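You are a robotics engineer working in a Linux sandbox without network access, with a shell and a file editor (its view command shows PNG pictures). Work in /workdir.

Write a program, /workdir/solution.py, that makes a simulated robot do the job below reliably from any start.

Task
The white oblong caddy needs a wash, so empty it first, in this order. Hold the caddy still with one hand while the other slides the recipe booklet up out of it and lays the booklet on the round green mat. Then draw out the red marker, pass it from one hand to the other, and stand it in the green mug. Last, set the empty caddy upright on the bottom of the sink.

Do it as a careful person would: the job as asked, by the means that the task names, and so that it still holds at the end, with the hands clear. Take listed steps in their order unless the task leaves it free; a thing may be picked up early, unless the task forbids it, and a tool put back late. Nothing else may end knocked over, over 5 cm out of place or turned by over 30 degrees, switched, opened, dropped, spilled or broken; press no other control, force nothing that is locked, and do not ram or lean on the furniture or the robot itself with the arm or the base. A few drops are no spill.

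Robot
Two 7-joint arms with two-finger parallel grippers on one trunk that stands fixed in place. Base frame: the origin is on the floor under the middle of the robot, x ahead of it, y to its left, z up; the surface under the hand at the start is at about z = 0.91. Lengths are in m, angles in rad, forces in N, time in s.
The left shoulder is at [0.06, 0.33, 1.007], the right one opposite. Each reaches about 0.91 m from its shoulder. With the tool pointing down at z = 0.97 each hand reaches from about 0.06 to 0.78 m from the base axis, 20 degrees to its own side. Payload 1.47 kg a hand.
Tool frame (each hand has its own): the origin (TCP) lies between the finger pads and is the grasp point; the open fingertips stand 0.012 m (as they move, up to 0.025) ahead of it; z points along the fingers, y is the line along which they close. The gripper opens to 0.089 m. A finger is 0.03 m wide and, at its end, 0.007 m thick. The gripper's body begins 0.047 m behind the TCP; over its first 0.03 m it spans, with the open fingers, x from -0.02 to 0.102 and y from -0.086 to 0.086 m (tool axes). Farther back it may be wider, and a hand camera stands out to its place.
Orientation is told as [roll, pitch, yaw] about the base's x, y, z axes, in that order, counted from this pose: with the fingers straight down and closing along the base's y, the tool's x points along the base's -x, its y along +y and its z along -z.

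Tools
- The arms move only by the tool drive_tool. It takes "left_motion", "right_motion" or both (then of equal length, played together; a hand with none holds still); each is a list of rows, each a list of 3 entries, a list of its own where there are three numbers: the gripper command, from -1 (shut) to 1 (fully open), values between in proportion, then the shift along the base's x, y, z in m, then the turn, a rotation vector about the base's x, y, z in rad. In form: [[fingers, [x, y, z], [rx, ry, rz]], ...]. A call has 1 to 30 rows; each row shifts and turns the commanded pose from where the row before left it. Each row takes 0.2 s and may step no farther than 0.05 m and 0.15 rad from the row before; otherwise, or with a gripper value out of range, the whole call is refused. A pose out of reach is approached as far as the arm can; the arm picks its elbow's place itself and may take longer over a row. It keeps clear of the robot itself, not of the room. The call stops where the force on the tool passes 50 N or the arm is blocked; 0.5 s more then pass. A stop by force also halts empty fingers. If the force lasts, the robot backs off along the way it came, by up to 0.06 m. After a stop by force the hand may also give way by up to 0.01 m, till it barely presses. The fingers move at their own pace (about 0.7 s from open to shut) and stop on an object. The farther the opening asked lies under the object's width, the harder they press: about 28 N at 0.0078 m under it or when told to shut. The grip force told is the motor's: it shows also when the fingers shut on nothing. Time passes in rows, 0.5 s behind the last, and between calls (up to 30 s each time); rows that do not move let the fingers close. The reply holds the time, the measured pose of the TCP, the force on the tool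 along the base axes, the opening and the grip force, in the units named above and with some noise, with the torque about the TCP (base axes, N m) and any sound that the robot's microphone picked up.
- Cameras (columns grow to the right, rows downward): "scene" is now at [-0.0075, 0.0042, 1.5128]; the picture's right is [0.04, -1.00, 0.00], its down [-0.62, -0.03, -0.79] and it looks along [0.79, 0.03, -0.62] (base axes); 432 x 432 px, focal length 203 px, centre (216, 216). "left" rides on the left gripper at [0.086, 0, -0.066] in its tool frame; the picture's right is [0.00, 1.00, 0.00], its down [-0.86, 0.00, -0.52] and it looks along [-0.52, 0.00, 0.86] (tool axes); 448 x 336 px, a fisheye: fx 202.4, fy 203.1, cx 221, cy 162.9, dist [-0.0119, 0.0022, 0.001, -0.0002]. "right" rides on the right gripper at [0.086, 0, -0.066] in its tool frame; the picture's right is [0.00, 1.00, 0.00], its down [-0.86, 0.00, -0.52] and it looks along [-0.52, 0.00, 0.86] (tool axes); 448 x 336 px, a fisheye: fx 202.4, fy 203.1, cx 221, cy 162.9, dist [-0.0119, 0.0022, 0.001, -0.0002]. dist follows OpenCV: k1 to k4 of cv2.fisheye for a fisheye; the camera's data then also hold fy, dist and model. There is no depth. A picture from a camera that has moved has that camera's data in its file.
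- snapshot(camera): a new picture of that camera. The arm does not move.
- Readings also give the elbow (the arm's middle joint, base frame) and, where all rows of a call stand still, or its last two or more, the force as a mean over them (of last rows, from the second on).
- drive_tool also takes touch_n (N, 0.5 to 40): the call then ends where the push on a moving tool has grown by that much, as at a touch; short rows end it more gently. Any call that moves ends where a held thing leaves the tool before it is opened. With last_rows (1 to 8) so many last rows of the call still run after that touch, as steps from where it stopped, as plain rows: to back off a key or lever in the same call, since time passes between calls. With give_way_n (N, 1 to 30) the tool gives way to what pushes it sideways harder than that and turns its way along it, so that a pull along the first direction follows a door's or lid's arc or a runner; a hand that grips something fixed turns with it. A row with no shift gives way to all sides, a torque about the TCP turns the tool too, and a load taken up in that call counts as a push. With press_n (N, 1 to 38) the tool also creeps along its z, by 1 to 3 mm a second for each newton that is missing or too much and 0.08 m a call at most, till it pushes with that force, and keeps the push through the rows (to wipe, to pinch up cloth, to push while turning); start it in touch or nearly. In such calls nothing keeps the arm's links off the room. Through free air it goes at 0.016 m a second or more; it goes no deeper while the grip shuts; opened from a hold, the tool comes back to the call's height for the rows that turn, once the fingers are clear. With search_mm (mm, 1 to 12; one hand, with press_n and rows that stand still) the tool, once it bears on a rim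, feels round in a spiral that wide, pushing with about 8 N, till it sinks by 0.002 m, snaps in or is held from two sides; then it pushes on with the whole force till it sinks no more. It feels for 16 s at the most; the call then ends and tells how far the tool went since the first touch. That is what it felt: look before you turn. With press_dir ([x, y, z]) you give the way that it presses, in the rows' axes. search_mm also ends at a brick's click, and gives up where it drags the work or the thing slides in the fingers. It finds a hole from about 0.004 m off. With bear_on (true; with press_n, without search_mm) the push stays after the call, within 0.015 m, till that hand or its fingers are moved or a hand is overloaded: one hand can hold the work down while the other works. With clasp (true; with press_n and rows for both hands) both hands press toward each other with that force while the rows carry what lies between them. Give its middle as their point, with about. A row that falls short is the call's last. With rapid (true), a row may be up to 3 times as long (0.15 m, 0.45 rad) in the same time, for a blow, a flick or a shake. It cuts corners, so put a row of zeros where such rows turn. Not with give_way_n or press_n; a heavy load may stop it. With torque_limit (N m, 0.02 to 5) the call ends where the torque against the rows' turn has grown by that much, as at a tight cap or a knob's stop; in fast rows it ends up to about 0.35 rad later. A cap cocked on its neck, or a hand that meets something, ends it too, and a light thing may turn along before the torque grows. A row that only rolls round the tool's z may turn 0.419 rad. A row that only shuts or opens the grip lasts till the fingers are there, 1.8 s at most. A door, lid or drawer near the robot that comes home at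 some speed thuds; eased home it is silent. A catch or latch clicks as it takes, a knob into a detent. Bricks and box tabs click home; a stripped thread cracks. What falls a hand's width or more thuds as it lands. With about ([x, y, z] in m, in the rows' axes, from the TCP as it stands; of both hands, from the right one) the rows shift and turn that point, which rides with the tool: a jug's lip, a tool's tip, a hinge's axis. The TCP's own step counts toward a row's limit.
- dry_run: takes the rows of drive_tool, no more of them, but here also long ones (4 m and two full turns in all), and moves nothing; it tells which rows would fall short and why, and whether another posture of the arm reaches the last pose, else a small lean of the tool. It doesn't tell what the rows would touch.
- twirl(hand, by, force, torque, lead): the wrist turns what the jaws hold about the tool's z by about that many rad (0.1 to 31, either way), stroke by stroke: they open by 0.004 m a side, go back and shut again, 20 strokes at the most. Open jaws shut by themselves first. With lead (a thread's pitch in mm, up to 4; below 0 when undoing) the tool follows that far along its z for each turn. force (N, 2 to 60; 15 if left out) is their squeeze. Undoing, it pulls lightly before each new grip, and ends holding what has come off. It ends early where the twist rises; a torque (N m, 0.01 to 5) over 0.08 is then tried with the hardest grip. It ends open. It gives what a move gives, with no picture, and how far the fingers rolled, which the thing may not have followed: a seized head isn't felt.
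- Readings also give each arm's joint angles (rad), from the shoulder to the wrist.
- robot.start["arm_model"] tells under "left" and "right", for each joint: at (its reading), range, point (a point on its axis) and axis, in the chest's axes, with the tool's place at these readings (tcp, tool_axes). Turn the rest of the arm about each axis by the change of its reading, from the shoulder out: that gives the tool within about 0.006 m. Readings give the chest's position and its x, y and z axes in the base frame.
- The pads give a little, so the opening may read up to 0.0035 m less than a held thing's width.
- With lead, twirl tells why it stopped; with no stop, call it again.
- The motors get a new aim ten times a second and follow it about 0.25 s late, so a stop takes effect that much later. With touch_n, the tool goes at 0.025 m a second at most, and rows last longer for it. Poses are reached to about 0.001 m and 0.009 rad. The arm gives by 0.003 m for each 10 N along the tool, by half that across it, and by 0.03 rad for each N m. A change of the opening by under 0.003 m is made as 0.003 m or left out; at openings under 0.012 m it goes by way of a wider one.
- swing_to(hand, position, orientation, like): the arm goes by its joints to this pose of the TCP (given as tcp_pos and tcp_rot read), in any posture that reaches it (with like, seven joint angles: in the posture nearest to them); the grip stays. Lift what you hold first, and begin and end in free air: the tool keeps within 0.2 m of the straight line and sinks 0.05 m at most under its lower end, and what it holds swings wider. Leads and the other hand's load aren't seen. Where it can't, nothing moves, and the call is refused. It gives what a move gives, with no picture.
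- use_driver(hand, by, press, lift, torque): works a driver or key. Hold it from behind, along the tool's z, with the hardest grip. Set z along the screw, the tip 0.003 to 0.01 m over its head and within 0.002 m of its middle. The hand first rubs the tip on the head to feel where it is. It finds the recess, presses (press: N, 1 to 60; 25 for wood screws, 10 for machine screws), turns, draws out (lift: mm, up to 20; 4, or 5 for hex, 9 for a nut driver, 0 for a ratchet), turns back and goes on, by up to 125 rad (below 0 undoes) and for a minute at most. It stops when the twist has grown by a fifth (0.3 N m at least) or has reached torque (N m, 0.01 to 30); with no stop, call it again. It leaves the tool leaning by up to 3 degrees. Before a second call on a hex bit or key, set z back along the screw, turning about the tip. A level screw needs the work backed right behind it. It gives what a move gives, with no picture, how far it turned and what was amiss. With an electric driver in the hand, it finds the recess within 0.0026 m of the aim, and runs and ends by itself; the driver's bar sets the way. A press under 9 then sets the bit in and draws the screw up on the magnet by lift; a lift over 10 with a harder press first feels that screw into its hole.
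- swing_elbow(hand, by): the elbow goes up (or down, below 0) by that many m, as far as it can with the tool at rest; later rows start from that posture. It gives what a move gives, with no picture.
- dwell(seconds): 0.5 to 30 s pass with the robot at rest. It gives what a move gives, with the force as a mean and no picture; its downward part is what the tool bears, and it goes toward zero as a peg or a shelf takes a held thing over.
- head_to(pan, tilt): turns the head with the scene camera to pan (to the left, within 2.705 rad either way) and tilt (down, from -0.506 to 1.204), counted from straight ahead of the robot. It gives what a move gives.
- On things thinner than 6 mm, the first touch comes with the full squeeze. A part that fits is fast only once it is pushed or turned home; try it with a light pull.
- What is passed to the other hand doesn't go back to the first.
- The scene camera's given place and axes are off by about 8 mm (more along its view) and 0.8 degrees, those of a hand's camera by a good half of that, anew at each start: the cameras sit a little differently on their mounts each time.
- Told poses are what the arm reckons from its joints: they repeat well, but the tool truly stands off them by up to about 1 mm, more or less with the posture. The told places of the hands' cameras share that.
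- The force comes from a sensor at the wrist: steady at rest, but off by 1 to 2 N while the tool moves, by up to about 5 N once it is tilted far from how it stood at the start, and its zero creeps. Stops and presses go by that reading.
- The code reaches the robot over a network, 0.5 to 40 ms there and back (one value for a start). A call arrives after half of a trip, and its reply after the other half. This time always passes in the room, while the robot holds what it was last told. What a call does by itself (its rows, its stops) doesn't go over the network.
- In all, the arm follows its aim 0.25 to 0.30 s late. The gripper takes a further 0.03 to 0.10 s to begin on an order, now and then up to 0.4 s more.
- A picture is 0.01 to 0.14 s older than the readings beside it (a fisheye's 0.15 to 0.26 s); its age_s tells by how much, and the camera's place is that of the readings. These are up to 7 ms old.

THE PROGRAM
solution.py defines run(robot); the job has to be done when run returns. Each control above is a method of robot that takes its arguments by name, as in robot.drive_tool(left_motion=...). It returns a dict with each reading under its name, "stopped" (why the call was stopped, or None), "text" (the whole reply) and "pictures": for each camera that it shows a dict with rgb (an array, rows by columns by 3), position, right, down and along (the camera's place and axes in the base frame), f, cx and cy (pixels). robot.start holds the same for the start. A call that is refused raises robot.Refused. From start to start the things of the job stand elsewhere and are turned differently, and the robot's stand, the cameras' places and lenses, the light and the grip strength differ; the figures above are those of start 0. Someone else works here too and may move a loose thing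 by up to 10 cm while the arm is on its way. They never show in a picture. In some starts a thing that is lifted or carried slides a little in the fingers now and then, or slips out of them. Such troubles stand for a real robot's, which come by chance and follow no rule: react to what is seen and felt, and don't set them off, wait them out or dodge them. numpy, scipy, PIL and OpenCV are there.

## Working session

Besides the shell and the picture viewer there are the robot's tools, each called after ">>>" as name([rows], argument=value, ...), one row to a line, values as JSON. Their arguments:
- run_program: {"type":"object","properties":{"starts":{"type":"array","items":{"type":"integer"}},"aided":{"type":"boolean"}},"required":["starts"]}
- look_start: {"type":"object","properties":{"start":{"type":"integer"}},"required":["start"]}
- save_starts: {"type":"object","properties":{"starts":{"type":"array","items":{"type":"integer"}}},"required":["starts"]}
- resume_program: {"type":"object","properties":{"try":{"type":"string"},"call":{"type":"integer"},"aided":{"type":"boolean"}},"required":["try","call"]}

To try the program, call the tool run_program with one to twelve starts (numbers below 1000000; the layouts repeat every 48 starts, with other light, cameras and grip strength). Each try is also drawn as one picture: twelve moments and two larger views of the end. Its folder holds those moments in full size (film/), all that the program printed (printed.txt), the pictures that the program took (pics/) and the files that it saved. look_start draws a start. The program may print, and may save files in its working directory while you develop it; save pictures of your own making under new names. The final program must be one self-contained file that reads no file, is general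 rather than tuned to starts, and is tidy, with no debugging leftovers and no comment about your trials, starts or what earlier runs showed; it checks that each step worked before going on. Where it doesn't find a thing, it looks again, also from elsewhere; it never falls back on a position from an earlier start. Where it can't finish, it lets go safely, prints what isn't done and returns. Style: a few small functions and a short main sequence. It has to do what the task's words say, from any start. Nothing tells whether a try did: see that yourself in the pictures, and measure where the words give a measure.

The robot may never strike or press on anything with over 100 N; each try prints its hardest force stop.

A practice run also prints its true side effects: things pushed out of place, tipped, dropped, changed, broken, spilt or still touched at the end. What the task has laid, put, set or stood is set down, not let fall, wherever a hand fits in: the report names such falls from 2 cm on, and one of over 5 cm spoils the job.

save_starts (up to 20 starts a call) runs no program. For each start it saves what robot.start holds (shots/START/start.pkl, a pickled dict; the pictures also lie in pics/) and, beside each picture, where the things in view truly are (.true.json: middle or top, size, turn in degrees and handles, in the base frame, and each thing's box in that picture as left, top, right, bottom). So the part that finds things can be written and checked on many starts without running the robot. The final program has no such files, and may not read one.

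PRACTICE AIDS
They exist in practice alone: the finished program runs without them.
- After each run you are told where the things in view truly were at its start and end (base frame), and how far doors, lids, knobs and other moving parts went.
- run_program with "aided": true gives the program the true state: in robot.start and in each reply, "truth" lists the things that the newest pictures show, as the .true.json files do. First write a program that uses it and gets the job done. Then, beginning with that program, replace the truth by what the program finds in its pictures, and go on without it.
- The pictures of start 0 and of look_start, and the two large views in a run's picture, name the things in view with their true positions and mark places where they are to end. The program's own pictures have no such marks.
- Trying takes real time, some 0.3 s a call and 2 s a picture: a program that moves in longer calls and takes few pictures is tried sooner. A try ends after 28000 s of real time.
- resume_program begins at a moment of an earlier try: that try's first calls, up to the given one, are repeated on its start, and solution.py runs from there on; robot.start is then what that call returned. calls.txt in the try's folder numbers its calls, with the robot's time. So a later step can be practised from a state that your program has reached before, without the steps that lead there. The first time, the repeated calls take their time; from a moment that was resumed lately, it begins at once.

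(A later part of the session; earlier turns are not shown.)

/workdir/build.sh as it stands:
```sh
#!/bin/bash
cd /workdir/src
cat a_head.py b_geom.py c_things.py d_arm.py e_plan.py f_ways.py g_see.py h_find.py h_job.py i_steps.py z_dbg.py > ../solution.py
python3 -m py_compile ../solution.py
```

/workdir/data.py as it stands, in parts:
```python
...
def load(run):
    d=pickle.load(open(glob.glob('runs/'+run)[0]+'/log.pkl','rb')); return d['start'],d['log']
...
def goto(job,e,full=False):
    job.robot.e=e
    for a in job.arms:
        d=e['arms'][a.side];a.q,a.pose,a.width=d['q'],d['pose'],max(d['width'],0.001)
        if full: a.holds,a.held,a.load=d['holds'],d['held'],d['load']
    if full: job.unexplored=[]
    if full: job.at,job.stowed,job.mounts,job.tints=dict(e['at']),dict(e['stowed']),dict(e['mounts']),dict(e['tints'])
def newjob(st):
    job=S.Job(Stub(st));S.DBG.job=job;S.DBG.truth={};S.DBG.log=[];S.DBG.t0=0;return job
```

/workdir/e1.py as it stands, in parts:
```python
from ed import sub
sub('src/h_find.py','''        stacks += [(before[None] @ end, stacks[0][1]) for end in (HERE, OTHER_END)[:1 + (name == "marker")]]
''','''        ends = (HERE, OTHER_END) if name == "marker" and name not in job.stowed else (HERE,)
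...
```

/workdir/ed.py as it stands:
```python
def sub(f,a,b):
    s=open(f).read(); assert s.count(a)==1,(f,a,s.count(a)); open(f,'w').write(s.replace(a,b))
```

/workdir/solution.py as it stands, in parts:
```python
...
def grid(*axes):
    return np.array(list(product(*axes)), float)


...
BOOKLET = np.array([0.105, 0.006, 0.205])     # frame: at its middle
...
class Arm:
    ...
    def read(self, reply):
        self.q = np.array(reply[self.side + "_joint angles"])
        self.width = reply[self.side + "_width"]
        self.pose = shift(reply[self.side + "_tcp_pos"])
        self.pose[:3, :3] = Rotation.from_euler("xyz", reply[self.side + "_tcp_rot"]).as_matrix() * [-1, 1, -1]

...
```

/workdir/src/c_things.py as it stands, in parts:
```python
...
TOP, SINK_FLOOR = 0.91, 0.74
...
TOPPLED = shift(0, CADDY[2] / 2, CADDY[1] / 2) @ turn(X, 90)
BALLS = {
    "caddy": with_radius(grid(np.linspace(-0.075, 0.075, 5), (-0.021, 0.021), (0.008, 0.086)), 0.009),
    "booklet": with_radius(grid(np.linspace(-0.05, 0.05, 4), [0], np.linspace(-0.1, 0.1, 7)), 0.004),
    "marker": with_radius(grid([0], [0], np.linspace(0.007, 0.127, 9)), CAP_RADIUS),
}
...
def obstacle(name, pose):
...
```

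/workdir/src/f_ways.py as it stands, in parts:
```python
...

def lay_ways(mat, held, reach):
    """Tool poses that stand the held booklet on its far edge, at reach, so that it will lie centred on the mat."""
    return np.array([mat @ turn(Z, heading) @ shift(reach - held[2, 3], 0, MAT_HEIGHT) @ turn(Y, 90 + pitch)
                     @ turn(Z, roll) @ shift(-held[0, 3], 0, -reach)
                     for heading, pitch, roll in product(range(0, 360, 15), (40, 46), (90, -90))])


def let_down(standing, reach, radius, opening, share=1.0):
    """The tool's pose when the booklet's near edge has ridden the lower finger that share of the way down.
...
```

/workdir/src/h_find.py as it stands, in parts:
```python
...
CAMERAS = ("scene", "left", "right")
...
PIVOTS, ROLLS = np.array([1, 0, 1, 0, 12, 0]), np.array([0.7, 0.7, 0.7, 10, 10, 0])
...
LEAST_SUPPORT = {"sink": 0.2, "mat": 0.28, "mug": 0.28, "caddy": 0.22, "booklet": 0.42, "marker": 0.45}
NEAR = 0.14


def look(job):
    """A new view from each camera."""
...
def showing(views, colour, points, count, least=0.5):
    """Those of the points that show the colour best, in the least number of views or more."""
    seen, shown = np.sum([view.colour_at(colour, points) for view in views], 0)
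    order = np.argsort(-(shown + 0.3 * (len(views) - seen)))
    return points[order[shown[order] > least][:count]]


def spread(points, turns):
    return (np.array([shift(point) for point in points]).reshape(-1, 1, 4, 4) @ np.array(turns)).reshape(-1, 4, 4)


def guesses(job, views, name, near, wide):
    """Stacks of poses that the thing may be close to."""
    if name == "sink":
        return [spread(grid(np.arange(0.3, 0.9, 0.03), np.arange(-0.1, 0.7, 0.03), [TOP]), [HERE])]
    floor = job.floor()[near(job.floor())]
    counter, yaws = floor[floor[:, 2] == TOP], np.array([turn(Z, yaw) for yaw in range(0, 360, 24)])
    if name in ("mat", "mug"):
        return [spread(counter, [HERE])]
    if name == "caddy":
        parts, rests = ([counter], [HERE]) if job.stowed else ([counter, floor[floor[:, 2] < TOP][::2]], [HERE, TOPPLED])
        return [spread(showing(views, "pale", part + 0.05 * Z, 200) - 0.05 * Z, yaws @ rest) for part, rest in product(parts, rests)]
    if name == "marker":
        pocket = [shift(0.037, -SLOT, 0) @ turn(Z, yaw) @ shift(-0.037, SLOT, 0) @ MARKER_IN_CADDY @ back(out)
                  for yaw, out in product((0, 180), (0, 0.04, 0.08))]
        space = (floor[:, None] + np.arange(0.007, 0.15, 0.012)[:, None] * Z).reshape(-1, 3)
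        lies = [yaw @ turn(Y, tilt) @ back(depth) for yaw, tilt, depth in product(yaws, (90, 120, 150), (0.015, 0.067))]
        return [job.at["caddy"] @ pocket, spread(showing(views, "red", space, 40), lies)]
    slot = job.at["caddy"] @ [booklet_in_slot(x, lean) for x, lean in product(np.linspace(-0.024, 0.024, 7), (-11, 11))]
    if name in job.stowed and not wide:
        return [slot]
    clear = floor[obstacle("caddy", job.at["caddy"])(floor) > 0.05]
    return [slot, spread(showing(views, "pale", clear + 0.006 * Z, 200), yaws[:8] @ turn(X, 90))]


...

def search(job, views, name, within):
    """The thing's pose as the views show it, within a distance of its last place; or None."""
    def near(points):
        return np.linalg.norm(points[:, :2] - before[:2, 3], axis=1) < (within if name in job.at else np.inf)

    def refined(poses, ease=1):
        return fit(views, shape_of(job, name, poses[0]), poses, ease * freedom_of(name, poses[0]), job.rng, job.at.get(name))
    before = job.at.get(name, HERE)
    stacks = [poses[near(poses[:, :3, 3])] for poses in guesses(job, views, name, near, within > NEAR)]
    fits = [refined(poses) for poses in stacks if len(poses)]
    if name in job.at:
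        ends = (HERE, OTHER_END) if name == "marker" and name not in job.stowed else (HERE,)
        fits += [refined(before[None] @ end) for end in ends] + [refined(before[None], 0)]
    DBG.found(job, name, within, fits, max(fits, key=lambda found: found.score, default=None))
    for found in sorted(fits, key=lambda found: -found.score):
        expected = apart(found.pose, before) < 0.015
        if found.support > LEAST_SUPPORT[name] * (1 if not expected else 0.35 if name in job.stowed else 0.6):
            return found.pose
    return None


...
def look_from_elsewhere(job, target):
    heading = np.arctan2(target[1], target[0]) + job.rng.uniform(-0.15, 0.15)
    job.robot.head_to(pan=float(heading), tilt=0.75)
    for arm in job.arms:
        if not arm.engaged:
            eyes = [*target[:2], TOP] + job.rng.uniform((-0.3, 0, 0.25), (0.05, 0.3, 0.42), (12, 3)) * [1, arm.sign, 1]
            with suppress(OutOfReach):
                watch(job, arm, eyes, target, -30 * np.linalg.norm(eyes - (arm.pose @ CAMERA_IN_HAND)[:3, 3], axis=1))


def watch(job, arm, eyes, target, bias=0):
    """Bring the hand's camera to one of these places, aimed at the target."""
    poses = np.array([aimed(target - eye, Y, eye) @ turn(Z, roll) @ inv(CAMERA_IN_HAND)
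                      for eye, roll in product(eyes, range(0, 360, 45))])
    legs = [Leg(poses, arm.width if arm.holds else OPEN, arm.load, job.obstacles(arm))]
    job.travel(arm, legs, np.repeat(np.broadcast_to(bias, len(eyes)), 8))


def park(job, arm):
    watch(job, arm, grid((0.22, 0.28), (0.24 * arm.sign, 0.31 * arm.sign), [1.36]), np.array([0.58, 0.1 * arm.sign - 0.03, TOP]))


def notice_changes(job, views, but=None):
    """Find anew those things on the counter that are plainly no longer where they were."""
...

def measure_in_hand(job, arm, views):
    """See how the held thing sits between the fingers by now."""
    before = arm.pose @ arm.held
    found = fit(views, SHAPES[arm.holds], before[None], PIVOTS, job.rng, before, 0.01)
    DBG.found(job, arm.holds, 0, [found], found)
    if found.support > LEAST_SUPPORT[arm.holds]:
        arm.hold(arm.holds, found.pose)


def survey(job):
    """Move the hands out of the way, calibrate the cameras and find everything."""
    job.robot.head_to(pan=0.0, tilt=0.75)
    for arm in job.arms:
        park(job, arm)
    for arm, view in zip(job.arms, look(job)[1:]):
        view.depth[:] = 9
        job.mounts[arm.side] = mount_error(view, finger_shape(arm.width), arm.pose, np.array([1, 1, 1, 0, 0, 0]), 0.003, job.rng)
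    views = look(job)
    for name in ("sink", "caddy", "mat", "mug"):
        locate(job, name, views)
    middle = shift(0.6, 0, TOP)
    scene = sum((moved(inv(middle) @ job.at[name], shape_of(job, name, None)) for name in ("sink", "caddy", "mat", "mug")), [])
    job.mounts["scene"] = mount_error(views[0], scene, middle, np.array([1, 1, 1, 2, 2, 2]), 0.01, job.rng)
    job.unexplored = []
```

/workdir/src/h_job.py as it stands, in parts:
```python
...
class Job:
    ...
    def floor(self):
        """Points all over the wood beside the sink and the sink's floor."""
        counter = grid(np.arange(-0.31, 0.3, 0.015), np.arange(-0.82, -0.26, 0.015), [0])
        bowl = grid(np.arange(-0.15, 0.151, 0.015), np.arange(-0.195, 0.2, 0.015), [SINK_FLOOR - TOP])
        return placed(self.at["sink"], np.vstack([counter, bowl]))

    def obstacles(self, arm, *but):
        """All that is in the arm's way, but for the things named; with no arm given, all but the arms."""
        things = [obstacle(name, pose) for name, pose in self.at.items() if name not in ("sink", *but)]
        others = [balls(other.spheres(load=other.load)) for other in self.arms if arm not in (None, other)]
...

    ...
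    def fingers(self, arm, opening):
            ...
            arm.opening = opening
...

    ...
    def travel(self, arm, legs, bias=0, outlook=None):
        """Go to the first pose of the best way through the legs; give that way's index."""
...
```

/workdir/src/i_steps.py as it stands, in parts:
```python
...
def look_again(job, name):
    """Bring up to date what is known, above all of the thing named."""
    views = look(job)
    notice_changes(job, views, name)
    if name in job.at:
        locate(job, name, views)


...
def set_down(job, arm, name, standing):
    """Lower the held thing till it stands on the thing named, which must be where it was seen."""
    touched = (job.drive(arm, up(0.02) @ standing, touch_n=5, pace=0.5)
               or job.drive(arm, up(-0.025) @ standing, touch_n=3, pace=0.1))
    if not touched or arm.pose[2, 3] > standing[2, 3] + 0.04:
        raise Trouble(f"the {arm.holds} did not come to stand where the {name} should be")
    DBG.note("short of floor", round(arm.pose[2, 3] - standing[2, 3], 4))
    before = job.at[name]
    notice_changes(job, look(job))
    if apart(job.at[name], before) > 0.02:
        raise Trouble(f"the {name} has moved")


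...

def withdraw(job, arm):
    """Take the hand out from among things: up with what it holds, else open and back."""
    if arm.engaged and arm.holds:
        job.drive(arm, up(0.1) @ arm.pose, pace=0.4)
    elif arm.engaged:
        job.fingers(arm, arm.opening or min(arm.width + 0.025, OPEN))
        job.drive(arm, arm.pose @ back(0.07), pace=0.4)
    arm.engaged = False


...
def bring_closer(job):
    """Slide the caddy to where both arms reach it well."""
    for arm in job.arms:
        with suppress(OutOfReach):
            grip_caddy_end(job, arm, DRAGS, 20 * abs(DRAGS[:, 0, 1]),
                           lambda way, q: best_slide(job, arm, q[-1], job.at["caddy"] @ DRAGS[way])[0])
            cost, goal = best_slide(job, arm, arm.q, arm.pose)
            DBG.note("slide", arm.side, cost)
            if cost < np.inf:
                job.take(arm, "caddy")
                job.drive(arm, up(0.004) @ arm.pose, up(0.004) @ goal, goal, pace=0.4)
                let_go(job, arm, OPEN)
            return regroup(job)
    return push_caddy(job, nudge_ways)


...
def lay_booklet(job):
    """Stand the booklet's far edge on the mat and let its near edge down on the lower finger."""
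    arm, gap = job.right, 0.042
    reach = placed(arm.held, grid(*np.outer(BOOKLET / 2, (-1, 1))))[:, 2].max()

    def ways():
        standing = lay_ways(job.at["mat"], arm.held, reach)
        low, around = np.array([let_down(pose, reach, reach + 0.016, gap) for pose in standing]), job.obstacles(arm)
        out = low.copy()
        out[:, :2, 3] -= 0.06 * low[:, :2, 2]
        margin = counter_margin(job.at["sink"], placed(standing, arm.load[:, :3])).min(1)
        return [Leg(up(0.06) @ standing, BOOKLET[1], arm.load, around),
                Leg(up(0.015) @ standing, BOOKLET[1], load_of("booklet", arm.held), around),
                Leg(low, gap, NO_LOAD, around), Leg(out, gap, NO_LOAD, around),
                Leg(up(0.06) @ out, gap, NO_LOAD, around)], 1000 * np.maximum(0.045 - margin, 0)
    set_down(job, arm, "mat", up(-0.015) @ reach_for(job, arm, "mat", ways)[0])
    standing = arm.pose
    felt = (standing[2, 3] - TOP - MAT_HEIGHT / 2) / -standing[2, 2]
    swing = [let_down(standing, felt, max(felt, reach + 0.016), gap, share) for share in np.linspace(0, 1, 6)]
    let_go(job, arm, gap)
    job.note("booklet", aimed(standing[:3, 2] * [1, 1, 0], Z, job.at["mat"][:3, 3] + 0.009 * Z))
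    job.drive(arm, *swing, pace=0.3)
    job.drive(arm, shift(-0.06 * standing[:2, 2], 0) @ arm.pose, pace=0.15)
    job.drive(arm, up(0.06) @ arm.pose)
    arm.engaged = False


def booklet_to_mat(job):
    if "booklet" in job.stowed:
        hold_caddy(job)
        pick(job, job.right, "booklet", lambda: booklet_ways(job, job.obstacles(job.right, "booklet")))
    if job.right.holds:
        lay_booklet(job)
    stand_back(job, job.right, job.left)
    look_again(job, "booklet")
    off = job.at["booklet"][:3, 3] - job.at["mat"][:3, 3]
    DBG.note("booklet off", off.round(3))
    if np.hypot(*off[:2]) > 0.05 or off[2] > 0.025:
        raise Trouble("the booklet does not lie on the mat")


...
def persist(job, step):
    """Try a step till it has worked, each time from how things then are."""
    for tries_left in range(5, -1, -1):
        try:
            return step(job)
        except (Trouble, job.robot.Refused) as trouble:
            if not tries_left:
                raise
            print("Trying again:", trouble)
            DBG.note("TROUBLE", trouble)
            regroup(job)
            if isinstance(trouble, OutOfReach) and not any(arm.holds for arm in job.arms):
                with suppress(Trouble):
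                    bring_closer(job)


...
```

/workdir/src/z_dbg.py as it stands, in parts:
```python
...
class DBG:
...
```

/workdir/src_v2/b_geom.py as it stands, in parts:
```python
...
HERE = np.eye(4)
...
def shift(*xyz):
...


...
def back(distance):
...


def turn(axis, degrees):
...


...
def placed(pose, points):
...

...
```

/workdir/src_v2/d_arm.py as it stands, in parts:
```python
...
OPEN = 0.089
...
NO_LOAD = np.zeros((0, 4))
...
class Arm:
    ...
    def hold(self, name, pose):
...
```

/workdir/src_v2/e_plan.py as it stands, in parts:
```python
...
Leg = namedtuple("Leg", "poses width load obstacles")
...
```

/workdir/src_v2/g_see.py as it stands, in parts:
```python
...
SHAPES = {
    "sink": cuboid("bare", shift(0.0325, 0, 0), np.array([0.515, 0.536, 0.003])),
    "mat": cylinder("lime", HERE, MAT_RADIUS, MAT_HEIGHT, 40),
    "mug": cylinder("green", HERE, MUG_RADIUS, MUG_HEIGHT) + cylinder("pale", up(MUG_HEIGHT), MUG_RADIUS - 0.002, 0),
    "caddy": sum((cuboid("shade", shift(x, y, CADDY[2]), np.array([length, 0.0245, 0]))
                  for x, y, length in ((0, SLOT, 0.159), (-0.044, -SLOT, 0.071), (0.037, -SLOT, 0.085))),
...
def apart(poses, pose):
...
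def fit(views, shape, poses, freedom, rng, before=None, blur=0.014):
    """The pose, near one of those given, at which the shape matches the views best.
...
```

```bash
cd /workdir; cp -r src src_v3; cat > /tmp/e.py <<'EOF'
from ed import sub
f='src/h_find.py'
sub(f,'''        parts, rests = ([counter], [HERE]) if job.stowed else ([counter, floor[floor[:, 2] < TOP][::2]], [HERE, TOPPLED])
        return [spread(showing(views, "pale", part + 0.05 * Z, 200) - 0.05 * Z, yaws @ rest) for part, rest in product(parts, rests)]
''','''        states = [(counter, HERE), (counter, TOPPLED), (floor[floor[:, 2] < TOP][::2], HERE)][:1 if job.stowed else 3]
        return [spread(showing(views, "pale", part + 0.05 * Z, 200) - 0.05 * Z, yaws @ rest) for part, rest in states]
''')
sub(f,'''def search(job, views, name, within):''','''def convincing(job, name, found):
    """Whether enough of a fit's outline is borne out; less will do where the thing is expected or in shade."""
    need = LEAST_SUPPORT[name]
    if name in job.at and apart(found.pose, job.at[name]) < 0.015:
        need *= 0.35 if name in job.stowed else 0.6
    if name == "caddy" and not job.stowed:
        if obstacle("booklet", job.at["booklet"])(placed(found.pose, BALLS[name][:, :3])).min() < 0.01:
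            return False
        need *= 0.75 if found.pose[2, 3] < TOP - 0.05 else 1.6 if found.pose[2, 2] < 0.5 else 1
    return found.support > need


def search(job, views, name, within):''')
sub(f,'''    for found in sorted(fits, key=lambda found: -found.score):
        expected = apart(found.pose, before) < 0.015
        if found.support > LEAST_SUPPORT[name] * (1 if not expected else 0.35 if name in job.stowed else 0.6):
            return found.pose
    return None
''','''    fits = [found for found in fits if convincing(job, name, found)]
    return max(fits, key=lambda found: found.score).pose if fits else None
''')
sub(f,'''        if not arm.engaged:
            eyes''','''        if not (arm.engaged or arm.holds):
            eyes''')
sub(f,'''    """See how the held thing sits between the fingers by now."""
    before = arm.pose @ arm.held
    found = fit(views, SHAPES[arm.holds], before[None], PIVOTS, job.rng, before, 0.01)
    DBG.found(job, arm.holds, 0, [found], found)
    if found.support > LEAST_SUPPORT[arm.holds]:
        arm.hold(arm.holds, found.pose)
''','''    """See with the other two cameras whether the held thing has plainly slid between the fingers."""
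    views, before = [view for view, camera in zip(views, CAMERAS) if camera != arm.side], arm.pose @ arm.held
    kept, slid = (fit(views, SHAPES[arm.holds], poses, ease * PIVOTS, job.rng, before, 0.01)
                  for poses, ease in ((before[None], 0.15), (arm.pose @ SLIPS @ arm.held, 1)))
    DBG.found(job, arm.holds, 0, [kept, slid], slid)
    if slid.support > max(0.55, kept.support + 0.25):
        arm.hold(arm.holds, slid.pose)
''')
sub(f,'''NEAR = 0.14
''','''SLIPS = np.array([shift(x, 0, z + 0.012) @ turn(Y, angle) @ back(0.012)
                  for x, z, angle in product(np.arange(-0.03, 0.04, 0.015), np.arange(-0.01, 0.04, 0.015), range(-24, 25, 12))])
NEAR = 0.14
''')
sub(f,'''    legs = [Leg(poses, arm.width if arm.holds else OPEN, arm.load, job.obstacles(arm))]
    job.travel(arm, legs, np.repeat''','''    job.travel(arm, [Leg(poses, OPEN, NO_LOAD, job.obstacles(arm))], np.repeat''')
f='src/i_steps.py'
sub(f,'standing[2, 3] + 0.04:','standing[2, 3] + 0.06:')
sub(f,'''        withdraw(job, arm)
        park(job, arm)
''','''        withdraw(job, arm)
        if not arm.holds:
            park(job, arm)
''')
sub(f,'> 0.05 or off[2]','> 0.075 or off[2]')
sub(f,'range(5, -1, -1)','range(7, -1, -1)')
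EOF
python3 - < /tmp/e.py; ./build.sh
cat > r19.py <<'EOF'
from data import *
S.DBG.console=False
last=[]
S.DBG.found=lambda job,n,w,fits,b:last.append(fits)
S.DBG.pic=lambda j,c,r:r
def truth(name,T):
    if name=='marker':
        if 'marker cap' not in T or 'red marker' not in T: return None
        cap,body=np.array(T['marker cap']['centre']),np.array(T['red marker']['centre']);a=(body-cap)/np.linalg.norm(body-cap)
        return np.array([cap-0.0245*a,cap+(0.134-0.0245)*a])
    return np.array([T['recipe booklet']['centre']]) if 'recipe booklet' in T else None
def err(name,pose,t):
    if name=='booklet': return np.linalg.norm(pose[:3,3]-t[0])*1000
    e=S.placed(pose,[[0,0,0],[0,0,0.134]])
    return min(np.linalg.norm(e-t,axis=1).max(),np.linalg.norm(e[::-1]-t,axis=1).max())*1000
rows=[]
for d in sorted(glob.glob('runs/01[24678]*')+glob.glob('runs/015_start53')):
    run=d[5:];st,L=load(run);job=newjob(st)
    for i,e in enumerate(L):
      for s,a in e['arms'].items():
        name=a['holds']
        if name in('marker','booklet') and 'set_down' not in e['tag']:
            t=truth(name,e['fresh'])
            if t is None: continue
            goto(job,e,True);v=S.look(job);arm=getattr(job,s);e0=err(name,arm.pose@arm.held,t)
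            S.measure_in_hand(job,arm,v);e1=err(name,arm.pose@arm.held,t);k,f=last[-1]
            rows.append((name,s,e0,e1,k.support,f.support))
            if e0>12 or e1!=e0: print(run,i,name,s,e['tag'][-22:],'err %.0f -> %.0f (fit %.0f)  kept %.2f slid %.2f'%(e0,e1,err(name,f.pose,t),k.support,f.support),flush=True)
for n,s in (('marker','left'),('marker','right'),('booklet','right')):
    r=np.array([x[2:] for x in rows if x[:2]==(n,s)]);print(n,s,len(r));print(np.percentile(r,[0,10,50,90,100],axis=0).round(2))
EOF
time python3 r19.py
```

```text
012_start61 4 booklet right let_to_mat/lay_booklet err 23 -> 5 (fit 5)  kept 0.54 slid 0.80
012_start73 4 booklet right let_to_mat/lay_booklet err 29 -> 29 (fit 29)  kept 0.21 slid 0.21
012_start73 5 booklet right regroup err 30 -> 30 (fit 31)  kept 0.21 slid 0.35
014_start139 4 booklet right let_to_mat/lay_booklet err 39 -> 2 (fit 2)  kept 0.19 slid 0.86
015_start53 4 booklet right let_to_mat/lay_booklet err 30 -> 3 (fit 3)  kept 0.12 slid 0.82
017_start149 4 booklet right let_to_mat/lay_booklet err 34 -> 7 (fit 7)  kept 0.12 slid 0.81
018_start169 4 booklet right let_to_mat/lay_booklet err 12 -> 5 (fit 5)  kept 0.43 slid 0.76
018_start176 4 booklet right let_to_mat/lay_booklet err 36 -> 2 (fit 2)  kept 0.12 slid 0.67
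018_start208 22 marker left ker_to_mug/pass_marker err 37 -> 2 (fit 2)  kept 1.79 slid 2.10
018_start208 23 marker right er_to_mug/stand_marker err 39 -> 39 (fit 15)  kept -0.02 slid 0.19
018_start208 24 marker right regroup err 39 -> 28 (fit 28)  kept 1.41 slid 1.96
018_start208 25 marker right er_to_mug/stand_marker err 20 -> 20 (fit 20)  kept 0.12 slid 0.13
marker left 51
[[ 1.18  1.18  1.51  1.15]
 [ 2.08  2.08  1.8   1.43]
 [ 3.6   3.44  2.    1.8 ]
 [ 8.15  7.87  2.1   2.05]
 [37.24  9.73  2.17  2.16]]
marker right 53
[[ 1.5   1.5  -0.02  0.  ]
 [ 2.14  2.14  0.1   0.11]
 [ 3.46  3.46  0.54  0.56]
 [ 8.    8.    1.4   1.41]
 [38.99 38.99  1.67  1.96]]
booklet right 54
[[ 0.6   0.6   0.12  0.16]
 [ 1.05  1.05  0.21  0.3 ]
 [ 2.41  2.35  0.57  0.62]
 [27.46  6.6   0.78  0.82]
 [38.84 29.93  0.91  0.92]]
real	1m27.883s
user	1m19.091s
sys	0m8.808s
```

```bash
cd /workdir; cat > /tmp/e.py <<'EOF'
from ed import sub
f='src/i_steps.py'
sub(f,'''    notice_changes(job, views, name)
    if name in job.at:''','''    notice_changes(job, views, name)
    measure_in_hands(job, views)
    if name in job.at:''')
sub(f,'''    for arm in job.arms:
        if arm.holds == "marker":
            measure_in_hand(job, arm, views)
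''','''    measure_in_hands(job, views)
''')
sub(f,'''    arm, gap = job.right, 0.042
    reach = placed(arm.held, grid(*np.outer(BOOKLET / 2, (-1, 1))))[:, 2].max()

    def ways():
        standing = lay_ways(job.at["mat"], arm.held, reach)
        low, around = np.array([let_down(pose, reach, reach + 0.016, gap) for pose in standing]), job.obstacles(arm)
''','''    arm, gap = job.right, 0.042

    def ways():
        standing, reach = lay_ways(job.at["mat"], arm.held), far_edge(arm.held)
        low, around = np.array([let_down(pose, reach, reach + 0.016, gap) for pose in standing]), job.obstacles(arm)
''')
sub(f,'max(felt, reach + 0.016)','max(felt, far_edge(arm.held) + 0.016)')
f='src/f_ways.py'
sub(f,'''def lay_ways(mat, held, reach):
    """Tool poses that stand the held booklet on its far edge, at reach, so that it will lie centred on the mat."""
''','''def far_edge(held):
    """How far the held booklet reaches ahead of the TCP."""
    return placed(held, grid(*np.outer(BOOKLET / 2, (-1, 1))))[:, 2].max()


def lay_ways(mat, held):
    """Tool poses that stand the held booklet on its far edge, so that it will lie centred on the mat."""
    reach = far_edge(held)
''')
f='src/h_find.py'
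s=open(f).read();a=s.index('def measure_in_hand(');b=s.index('def survey(')
s=s[:a]+'''def measure_in_hands(job, views):
    """See, with the cameras of the head and the other hand, whether a held thing has plainly slid."""
    for arm, other in zip(job.arms, views[:0:-1]):
        if arm.holds in ("booklet", "marker"):
            before = arm.pose @ arm.held
            kept, slid = (fit([views[0], other], SHAPES[arm.holds], poses, ease * PIVOTS, job.rng, before, 0.01)
                          for poses, ease in ((before[None], 0.15), (arm.pose @ SLIPS @ arm.held, 1)))
            DBG.found(job, arm.holds, 0, [kept, slid], slid if slid.support > max(0.55, kept.support + 0.25) else kept)
            if slid.support > max(0.55, kept.support + 0.25):
                arm.hold(arm.holds, slid.pose)


'''+s[b:]
open(f,'w').write(s)
EOF
python3 - < /tmp/e.py; ./build.sh; grep -n "TOPPLE =\|^DROPS" solution.py; cat fakeall.sh; sed -n 1,60p fake.py
```

```text
1412:DROPS = []
1429:TOPPLE = False
#!/bin/bash
export OMP_NUM_THREADS=1 OPENBLAS_NUM_THREADS=1
python3 fake.py $(seq 0 2 47) > f0.txt 2>&1 &
python3 fake.py $(seq 1 2 47) > f1.txt 2>&1 ; wait
cat f0.txt f1.txt | awk '/=== start/{printf "\n%s:",$3} /# plan/{printf " %s%s",substr($3,1,1),$5} /LIMIT/{printf " LIMIT"} /out of reach|slid|Not done|Error/{printf " [%s]",$0} /took/{printf " (%s,%s)",$2,$4} /marker taken/{printf " <%s%s>",$6,$7}'
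import pickle,sys,time,numpy as np
import solution as S
ALL=pickle.load(open('all.pkl','rb'))
class Fake:
    class Refused(Exception): pass
    def __init__(s,n):
        s.start=pickle.load(open(f'shots/{n}/start.pkl','rb')); T=dict(ALL[n]); c=T['white recipe caddy']
        if 'mug' not in T and 'mug_goal' not in T: T['mug_goal']=dict(name='mug',top=[c['centre'][0]+0.22,c['centre'][1]-0.02,0.917])
        s.T=T; s.r=dict(s.start); s.A={h:S.Arm(h,s.start) for h in ('left','right')}; s.t=0; s.w={}
    def head_to(s,pan,tilt): return dict(s.r)
    def drive_tool(s,touch_n=None,**k):
        for key,rows in k.items():
            if not key.endswith('motion'): continue
            h=key.split('_')[0];A=s.A[h];assert len(rows)<=30
            for g,d,w in rows:
                assert np.linalg.norm(d)<=0.05 and np.linalg.norm(w)<=0.15,(d,w)
                for _ in range(2):
                    A.pose=S.stepped(A.pose,np.r_[d,w]/2); q,m=A.toward(A.q[None],A.pose[None],3); A.q=q[0]
                    if m[0]>0.003 or (A.q<A.limits[:,0]).any() or (A.q>A.limits[:,1]).any(): print('!!LIMIT',h,A.q,m)
            s.t+=0.2*len(rows)+0.5
            s.r.update({h+'_joint angles':A.q.tolist(),h+'_tcp_pos':A.pose[:3,3].round(4).tolist(),h+'_width':(g+1)/2*0.089 or s.w[h],'time':s.t,'stopped':None,
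              h+'_tcp_rot':S.Rotation.from_matrix(A.pose[:3,:3]*[-1,1,-1]).as_euler('xyz').tolist()})
        return dict(s.r)
def tp(T,name):
    if name=='caddy': c=T['white recipe caddy']; return S.shift(c['centre'][:2],0.91)@S.turn(S.Z,c['yaw'])
    if name=='mat': return S.shift(T['green trivet_goal']['top'][:2],0.91)
    if name=='sink': return S.shift(T['sink bowl inside_goal']['top'][:2],0.91)
    if 'mug_goal' in T: return S.shift(T['mug_goal']['top'][:2],0.91)
    m=T['mug'];a=np.radians(m['yaw']);return S.shift(np.array(m['centre'][:2])-0.018*np.array([np.cos(a),np.sin(a)]),0.91)
def survey(job):
    for a in job.arms: S.park(job,a)
    for n in ('sink','caddy','mat','mug'): job.note(n,tp(job.robot.T,n))
    job.unexplored=[]
S.survey=survey;S.look=lambda job:[];S.locate=S.notice_changes=S.measure_in_hand=lambda *a:None;S.showing=lambda *a:[1]
oc=S.close_on
def close_on(job,arm,name,grip):
    job.robot.w[arm.side]=S.WIDTHS[name];oc(job,arm,name,grip)
    if name=='marker' and arm is job.right: print('   # passz',round((job.left.pose@job.left.held)[2,3],2) if job.left.holds else 0)
S.close_on=close_on
S.set_down=lambda job,arm,name,standing:job.drive(arm,standing)
on=S.DBG.note
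class V:
    def colour_at(s,c,p): return np.zeros((2,1))
S.look=lambda job:[V()]
if __name__=='__main__':
    for n in map(int,sys.argv[1:]):
        S.DBG.truth={};S.DBG.console=True;S.DBG.end=lambda job:None;t=time.time();print('=== start',n)
        S.run(Fake(n));print('took',round(time.time()-t,1),'sim',round(S.DBG.t),flush=True)
```

>>> run_program(starts=[160,177,208,192,193,194,195,196,198,199,200,201], aided=true)

```text
start 160: the program ran to its end; ended at 416 s after 158 calls; force stops 0; side effects: none; picture: runs/019_start160/film.png
truly, at the start (base frame, m): white recipe caddy middle [0.756, -0.047, 0.957], turned 87.0 degrees; recipe booklet middle [0.732, -0.058, 1.017], turned 87.0 degrees; green trivet top [0.518, -0.35, 0.916], turned 90.0 degrees; mug top [0.732, -0.228, 0.917], turned -133.0 degrees; sink bowl inside top [0.502, 0.325, 0.74], turned -90.0 degrees; tap spout middle [0.659, 0.325, 1.182], turned to 0.0 degrees (shut 0.0, open 60.0); silicone trivet middle [0.518, -0.35, 0.913], turned 90.0 degrees
truly, at the end (base frame, m): white recipe caddy middle [0.456, 0.247, 0.787], turned -180.0 degrees; recipe booklet middle [0.51, -0.326, 0.919], turned 16.0 degrees; green trivet top [0.518, -0.35, 0.916], turned 90.0 degrees; red marker middle [0.74, -0.219, 0.966], turned 133.0 degrees; mug top [0.732, -0.228, 0.917], turned -133.0 degrees; sink bowl inside top [0.502, 0.325, 0.74], turned -90.0 degrees; tap spout middle [0.659, 0.325, 1.182], turned to 0.0 degrees (shut 0.0, open 60.0); silicone trivet middle [0.518, -0.35, 0.913], turned 90.0 degrees
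truly, parts that move: tap spout turns from 0 (shut) to 60 (open) degrees: 0 at the start, 0 to 0 on the way, 0 at the end; tap lever turns from 0 (shut) to 40 (open) degrees: -0 at the start, -0 to -0 on the way, -0 at the end; right sink counter sink cupboard door turns from 0 (shut) to 94 (open) degrees: 0 at the start, 0 to 0 on the way, 0 at the end
Trying again: the left arm finds no free way
Trying again: the left arm finds no free way
Trying again: the marker slipped out of the left hand

start 177: the program ran to its end; ended at 234 s after 103 calls; force stops 0; side effects: none; picture: runs/019_start177/film.png
truly, at the start (base frame, m): white recipe caddy middle [0.43, 0.058, 0.957], turned -86.0 degrees; recipe booklet middle [0.453, 0.072, 1.017], turned -86.0 degrees; green trivet top [0.606, -0.25, 0.916], turned 90.0 degrees; mug top [0.77, -0.01, 0.917], turned 95.0 degrees; sink bowl inside top [0.702, 0.425, 0.74], turned -90.0 degrees; marker cap middle [0.419, 0.0, 1.012], turned -86.0 degrees; silicone trivet middle [0.606, -0.25, 0.913], turned 90.0 degrees
truly, at the end (base frame, m): white recipe caddy middle [0.63, 0.339, 0.787], turned -45.0 degrees; recipe booklet middle [0.607, -0.242, 0.919], turned -148.0 degrees; green trivet top [0.606, -0.25, 0.916], turned 90.0 degrees; mug top [0.77, -0.01, 0.917], turned 95.0 degrees; sink bowl inside top [0.702, 0.425, 0.74], turned -90.0 degrees
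truly, parts that move: tap lever turns from 0 (shut) to 40 (open) degrees: -0 at the start, -0 to -0 on the way, -0 at the end; tap spout turns from 0 (shut) to 60 (open) degrees: 0 at the start, 0 to 0 on the way, 0 at the end; right sink counter sink cupboard door turns from 0 (shut) to 94 (open) degrees: 0 at the start, 0 to 0 on the way, 0 at the end

start 208: the program ran to its end; ended at 381 s after 158 calls; force stops 0; side effects: none; picture: runs/019_start208/film.png
truly, at the start (base frame, m): white recipe caddy middle [0.756, -0.047, 0.957], turned 87.0 degrees; recipe booklet middle [0.732, -0.058, 1.017], turned 87.0 degrees; green trivet top [0.518, -0.35, 0.916], turned 90.0 degrees; mug top [0.732, -0.228, 0.917], turned -133.0 degrees; sink bowl inside top [0.502, 0.325, 0.74], turned -90.0 degrees; silicone trivet middle [0.518, -0.35, 0.913], turned 90.0 degrees; tap spout middle [0.659, 0.325, 1.182], turned to 0.0 degrees (shut 0.0, open 60.0)
truly, at the end (base frame, m): white recipe caddy middle [0.456, 0.242, 0.787], turned 150.0 degrees; recipe booklet middle [0.521, -0.322, 0.919], turned 4.0 degrees; green trivet top [0.518, -0.35, 0.916], turned 90.0 degrees; mug top [0.732, -0.228, 0.917], turned -133.0 degrees; sink bowl inside top [0.502, 0.325, 0.74], turned -90.0 degrees; tap spout middle [0.659, 0.325, 1.182], turned to 0.0 degrees (shut 0.0, open 60.0); silicone trivet middle [0.518, -0.35, 0.913], turned 90.0 degrees
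truly, parts that move: tap spout turns from 0 (shut) to 60 (open) degrees: 0 at the start, 0 to 0 on the way, 0 at the end; tap lever turns from 0 (shut) to 40 (open) degrees: -0 at the start, -0 to -0 on the way, -0 at the end; right sink counter sink cupboard door turns from 0 (shut) to 94 (open) degrees: 0 at the start, 0 to 0 on the way, 0 at the end
Trying again: the left arm finds no free way
Trying again: the left arm finds no free way
Trying again: the caddy slipped out of the left hand

start 192: the program ran to its end; ended at 313 s after 125 calls; force stops 0; side effects: none; picture: runs/019_start192/film.png
truly, at the start (base frame, m): white recipe caddy middle [0.771, -0.155, 0.957], turned -107.0 degrees; recipe booklet middle [0.797, -0.15, 1.017], turned -107.0 degrees; green trivet top [0.562, -0.35, 0.916], turned 90.0 degrees; mug top [0.759, -0.368, 0.917], turned -135.0 degrees; sink bowl inside top [0.602, 0.325, 0.74], turned -90.0 degrees; tap spout middle [0.759, 0.325, 1.182], turned to 0.0 degrees (shut 0.0, open 60.0); silicone trivet middle [0.562, -0.35, 0.913], turned 90.0 degrees
truly, at the end (base frame, m): white recipe caddy middle [0.527, 0.245, 0.787], turned -45.0 degrees; recipe booklet middle [0.561, -0.344, 0.919], turned 165.0 degrees; green trivet top [0.562, -0.35, 0.916], turned 90.0 degrees; red marker middle [0.768, -0.356, 0.967], turned -146.0 degrees; mug top [0.759, -0.368, 0.917], turned -135.0 degrees; sink bowl inside top [0.602, 0.325, 0.74], turned -90.0 degrees; tap spout middle [0.759, 0.325, 1.182], turned to 0.0 degrees (shut 0.0, open 60.0)
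truly, parts that move: tap spout turns from 0 (shut) to 60 (open) degrees: 0 at the start, 0 to 0 on the way, 0 at the end; tap lever turns from 0 (shut) to 40 (open) degrees: -0 at the start, -0 to -0 on the way, -0 at the end; right sink counter sink cupboard door turns from 0 (shut) to 94 (open) degrees: 0 at the start, 0 to 0 on the way, 0 at the end
Trying again: the left arm finds no free way

start 193: the program ran to its end; ended at 250 s after 109 calls; force stops 0; side effects: none; picture: runs/019_start193/film.png
truly, at the start (base frame, m): white recipe caddy middle [0.457, 0.006, 0.957], turned 119.0 degrees; recipe booklet middle [0.442, -0.016, 1.017], turned 119.0 degrees; green trivet top [0.488, -0.25, 0.916], turned 90.0 degrees; mug top [0.725, -0.074, 0.917], turned -54.0 degrees; sink bowl inside top [0.702, 0.425, 0.74], turned -90.0 degrees; marker cap middle [0.442, 0.064, 1.012], turned 119.0 degrees; silicone trivet middle [0.488, -0.25, 0.913], turned 90.0 degrees
truly, at the end (base frame, m): white recipe caddy middle [0.658, 0.348, 0.787], turned 166.0 degrees; recipe booklet middle [0.489, -0.245, 0.919], turned -4.0 degrees; green trivet top [0.488, -0.25, 0.916], turned 90.0 degrees; mug top [0.725, -0.074, 0.917], turned -54.0 degrees; sink bowl inside top [0.702, 0.425, 0.74], turned -90.0 degrees; silicone trivet middle [0.488, -0.25, 0.913], turned 90.0 degrees
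truly, parts that move: tap spout turns from 0 (shut) to 60 (open) degrees: 0 at the start, 0 to 0 on the way, 0 at the end; right sink counter sink cupboard door turns from 0 (shut) to 94 (open) degrees: 0 at the start, 0 to 0 on the way, 0 at the end; tap lever turns from 0 (shut) to 40 (open) degrees: -0 at the start, -0 to -0 on the way, -0 at the end

start 194: the program ran to its end; ended at 262 s after 105 calls; force stops 0; side effects: none; picture: runs/019_start194/film.png
truly, at the start (base frame, m): white recipe caddy middle [0.422, -0.107, 0.957], turned -106.0 degrees; recipe booklet middle [0.448, -0.102, 1.017], turned -106.0 degrees; green trivet top [0.424, -0.3, 0.916], turned 90.0 degrees; mug top [0.836, -0.025, 0.917], turned -70.0 degrees; sink bowl inside top [0.652, 0.375, 0.74], turned -90.0 degrees; marker cap middle [0.392, -0.158, 1.012], turned -106.0 degrees; silicone trivet middle [0.424, -0.3, 0.913], turned 90.0 degrees
truly, at the end (base frame, m): white recipe caddy middle [0.607, 0.26, 0.787], turned -90.0 degrees; recipe booklet middle [0.443, -0.3, 0.919], turned -85.0 degrees; green trivet top [0.424, -0.3, 0.916], turned 90.0 degrees; mug top [0.836, -0.025, 0.917], turned -70.0 degrees; sink bowl inside top [0.652, 0.375, 0.74], turned -90.0 degrees; silicone trivet middle [0.424, -0.3, 0.913], turned 90.0 degrees
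truly, parts that move: tap spout turns from 0 (shut) to 60 (open) degrees: 0 at the start, 0 to 0 on the way, 0 at the end; tap lever turns from 0 (shut) to 40 (open) degrees: -0 at the start, -0 to -0 on the way, -0 at the end; right sink counter sink cupboard door turns from 0 (shut) to 94 (open) degrees: 0 at the start, 0 to 0 on the way, 0 at the end

start 195: the program ran to its end; ended at 291 s after 120 calls; force stops 0; side effects: none; picture: runs/019_start195/film.png
truly, at the start (base frame, m): white recipe caddy middle [0.351, 0.011, 0.957], turned 174.0 degrees; recipe booklet middle [0.361, -0.014, 1.017], turned 174.0 degrees; green trivet top [0.391, -0.3, 0.916], turned 90.0 degrees; mug top [0.532, -0.149, 0.917], turned 87.0 degrees; sink bowl inside top [0.602, 0.375, 0.74], turned -90.0 degrees; marker cap middle [0.295, 0.031, 1.012], turned 175.0 degrees; mug middle [0.533, -0.131, 0.957], turned 87.0 degrees; silicone trivet middle [0.391, -0.3, 0.913], turned 90.0 degrees
truly, at the end (base frame, m): white recipe caddy middle [0.557, 0.296, 0.787], turned 179.0 degrees; recipe booklet middle [0.395, -0.284, 0.919], turned -176.0 degrees; green trivet top [0.391, -0.3, 0.916], turned 90.0 degrees; red marker middle [0.537, -0.138, 0.966], turned 133.0 degrees; sink bowl inside top [0.602, 0.375, 0.74], turned -90.0 degrees; marker cap middle [0.544, -0.118, 1.021], turned 133.0 degrees; silicone trivet middle [0.391, -0.3, 0.913], turned 90.0 degrees; mug middle [0.533, -0.131, 0.957], turned 87.0 degrees
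truly, parts that move: tap spout turns from 0 (shut) to 60 (open) degrees: 0 at the start, 0 to 0 on the way, 0 at the end; tap lever turns from 0 (shut) to 40 (open) degrees: -0 at the start, -0 to -0 on the way, -0 at the end; right sink counter sink cupboard door turns from 0 (shut) to 94 (open) degrees: 0 at the start, 0 to 0 on the way, 0 at the end
Trying again: the marker slipped out of the left hand

start 196: the program ran to its end; ended at 315 s after 129 calls; force stops 0; side effects: none; picture: runs/019_start196/film.png
truly, at the start (base frame, m): white recipe caddy middle [0.375, -0.069, 0.957], turned -41.0 degrees; recipe booklet middle [0.381, -0.043, 1.017], turned -41.0 degrees; green trivet top [0.599, -0.3, 0.916], turned 90.0 degrees; red marker middle [0.386, -0.097, 0.962], turned -40.0 degrees; sink bowl inside top [0.602, 0.375, 0.74], turned -90.0 degrees; marker cap middle [0.409, -0.118, 1.012], turned -40.0 degrees; mug middle [0.564, -0.012, 0.957], turned 90.0 degrees; silicone trivet middle [0.599, -0.3, 0.913], turned 90.0 degrees
truly, at the end (base frame, m): white recipe caddy middle [0.559, 0.291, 0.787], turned -60.0 degrees; recipe booklet middle [0.6, -0.29, 0.919], turned 162.0 degrees; green trivet top [0.599, -0.3, 0.916], turned 90.0 degrees; red marker middle [0.575, -0.033, 0.966], turned 150.0 degrees; sink bowl inside top [0.602, 0.375, 0.74], turned -90.0 degrees; tap spout middle [0.759, 0.375, 1.182], turned to 0.0 degrees (shut 0.0, open 60.0); marker cap middle [0.597, -0.039, 1.021], turned 150.0 degrees
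truly, parts that move: tap spout turns from 0 (shut) to 60 (open) degrees: 0 at the start, 0 to 0 on the way, 0 at the end; tap lever turns from 0 (shut) to 40 (open) degrees: -0 at the start, -0 to -0 on the way, -0 at the end; right sink counter sink cupboard door turns from 0 (shut) to 94 (open) degrees: 0 at the start, 0 to 0 on the way, 0 at the end
Trying again: the booklet slipped out of the right hand

start 198: the program ran to its end; ended at 232 s after 103 calls; force stops 0; side effects: none; picture: runs/019_start198/film.png
truly, at the start (base frame, m): white recipe caddy middle [0.58, -0.086, 0.957], turned 126.0 degrees; recipe booklet middle [0.568, -0.11, 1.017], turned 126.0 degrees; green trivet top [0.606, -0.3, 0.916], turned 90.0 degrees; mug top [0.791, -0.008, 0.917], turned 158.0 degrees; sink bowl inside top [0.652, 0.375, 0.74], turned -90.0 degrees; marker cap middle [0.558, -0.031, 1.012], turned 126.0 degrees
truly, at the end (base frame, m): white recipe caddy middle [0.607, 0.293, 0.787], turned 151.0 degrees; recipe booklet middle [0.616, -0.293, 0.919], turned -41.0 degrees; green trivet top [0.606, -0.3, 0.916], turned 90.0 degrees; mug top [0.791, -0.008, 0.917], turned 158.0 degrees; sink bowl inside top [0.652, 0.375, 0.74], turned -90.0 degrees
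truly, parts that move: tap spout turns from 0 (shut) to 60 (open) degrees: 0 at the start, 0 to 0 on the way, 0 at the end; tap lever turns from 0 (shut) to 40 (open) degrees: -0 at the start, -0 to -0 on the way, -0 at the end; right sink counter sink cupboard door turns from 0 (shut) to 94 (open) degrees: 0 at the start, 0 to 0 on the way, 0 at the end

start 199: the program ran to its end; ended at 312 s after 125 calls; force stops 0; side effects: none; picture: runs/019_start199/film.png
truly, at the start (base frame, m): white recipe caddy middle [0.719, -0.059, 0.957], turned 125.0 degrees; recipe booklet middle [0.707, -0.082, 1.017], turned 125.0 degrees; green trivet top [0.734, -0.35, 0.916], turned 90.0 degrees; mug top [0.91, -0.27, 0.917], turned -80.0 degrees; sink bowl inside top [0.702, 0.325, 0.74], turned -90.0 degrees; marker cap middle [0.698, -0.003, 1.012], turned 125.0 degrees
truly, at the end (base frame, m): white recipe caddy middle [0.655, 0.245, 0.787], turned -180.0 degrees; recipe booklet middle [0.741, -0.353, 0.919], turned 65.0 degrees; green trivet top [0.734, -0.35, 0.916], turned 90.0 degrees; mug top [0.91, -0.27, 0.917], turned -80.0 degrees; sink bowl inside top [0.702, 0.325, 0.74], turned -90.0 degrees
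truly, parts that move: tap lever turns from 0 (shut) to 40 (open) degrees: -0 at the start, -0 to -0 on the way, -0 at the end; tap spout turns from 0 (shut) to 60 (open) degrees: 0 at the start, 0 to 0 on the way, 0 at the end; right sink counter sink cupboard door turns from 0 (shut) to 94 (open) degrees: 0 at the start, 0 to 0 on the way, 0 at the end
Trying again: the left arm finds no free way

start 200: the program ran to its end; ended at 305 s after 125 calls; force stops 0; side effects: none; picture: runs/019_start200/film.png
truly, at the start (base frame, m): white recipe caddy middle [0.544, -0.115, 0.957], turned -61.0 degrees; recipe booklet middle [0.559, -0.093, 1.017], turned -61.0 degrees; green trivet top [0.466, -0.35, 0.916], turned 90.0 degrees; mug top [0.742, -0.294, 0.917], turned 150.0 degrees; sink bowl inside top [0.502, 0.325, 0.74], turned -90.0 degrees; marker cap middle [0.559, -0.173, 1.012], turned -61.0 degrees; silicone trivet middle [0.466, -0.35, 0.913], turned 90.0 degrees; tap spout middle [0.659, 0.325, 1.182], turned to 0.0 degrees (shut 0.0, open 60.0)
truly, at the end (base frame, m): white recipe caddy middle [0.457, 0.244, 0.787], turned 135.0 degrees; recipe booklet middle [0.464, -0.339, 0.919], turned -165.0 degrees; green trivet top [0.466, -0.35, 0.916], turned 90.0 degrees; mug top [0.742, -0.294, 0.917], turned 150.0 degrees; sink bowl inside top [0.502, 0.325, 0.74], turned -90.0 degrees; tap spout middle [0.659, 0.325, 1.182], turned to 0.0 degrees (shut 0.0, open 60.0); silicone trivet middle [0.466, -0.35, 0.913], turned 90.0 degrees
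truly, parts that move: tap spout turns from 0 (shut) to 60 (open) degrees: 0 at the start, 0 to 0 on the way, 0 at the end; tap lever turns from 0 (shut) to 40 (open) degrees: -0 at the start, -0 to -0 on the way, -0 at the end; right sink counter sink cupboard door turns from 0 (shut) to 94 (open) degrees: 0 at the start, 0 to 0 on the way, 0 at the end
Trying again: the left arm finds no free way

start 201: the program ran to its end; ended at 311 s after 124 calls; force stops 0; side effects: none; picture: runs/019_start201/film.png
truly, at the start (base frame, m): white recipe caddy middle [0.557, 0.035, 0.959], turned -41.0 degrees; recipe booklet middle [0.564, 0.06, 1.019], turned -41.0 degrees; green trivet top [0.403, -0.3, 0.916], turned 90.0 degrees; red marker middle [0.567, 0.006, 0.963], turned -40.0 degrees; mug top [0.768, 0.035, 0.917], turned 66.0 degrees; sink bowl inside top [0.652, 0.375, 0.74], turned -90.0 degrees; marker cap middle [0.591, -0.015, 1.012], turned -40.0 degrees; silicone trivet middle [0.403, -0.3, 0.913], turned 90.0 degrees
truly, at the end (base frame, m): white recipe caddy middle [0.576, 0.291, 0.787], turned -45.0 degrees; recipe booklet middle [0.41, -0.282, 0.919], turned 172.0 degrees; green trivet top [0.403, -0.3, 0.916], turned 90.0 degrees; mug top [0.768, 0.035, 0.917], turned 66.0 degrees; sink bowl inside top [0.652, 0.375, 0.74], turned -90.0 degrees; silicone trivet middle [0.403, -0.3, 0.913], turned 90.0 degrees
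truly, parts that move: tap lever turns from 0 (shut) to 40 (open) degrees: -0 at the start, -0 to -0 on the way, -0 at the end; tap spout turns from 0 (shut) to 60 (open) degrees: 0 at the start, 0 to 0 on the way, 0 at the end; right sink counter sink cupboard door turns from 0 (shut) to 94 (open) degrees: 0 at the start, 0 to 0 on the way, 0 at the end
Trying again: the left arm finds no free way
```

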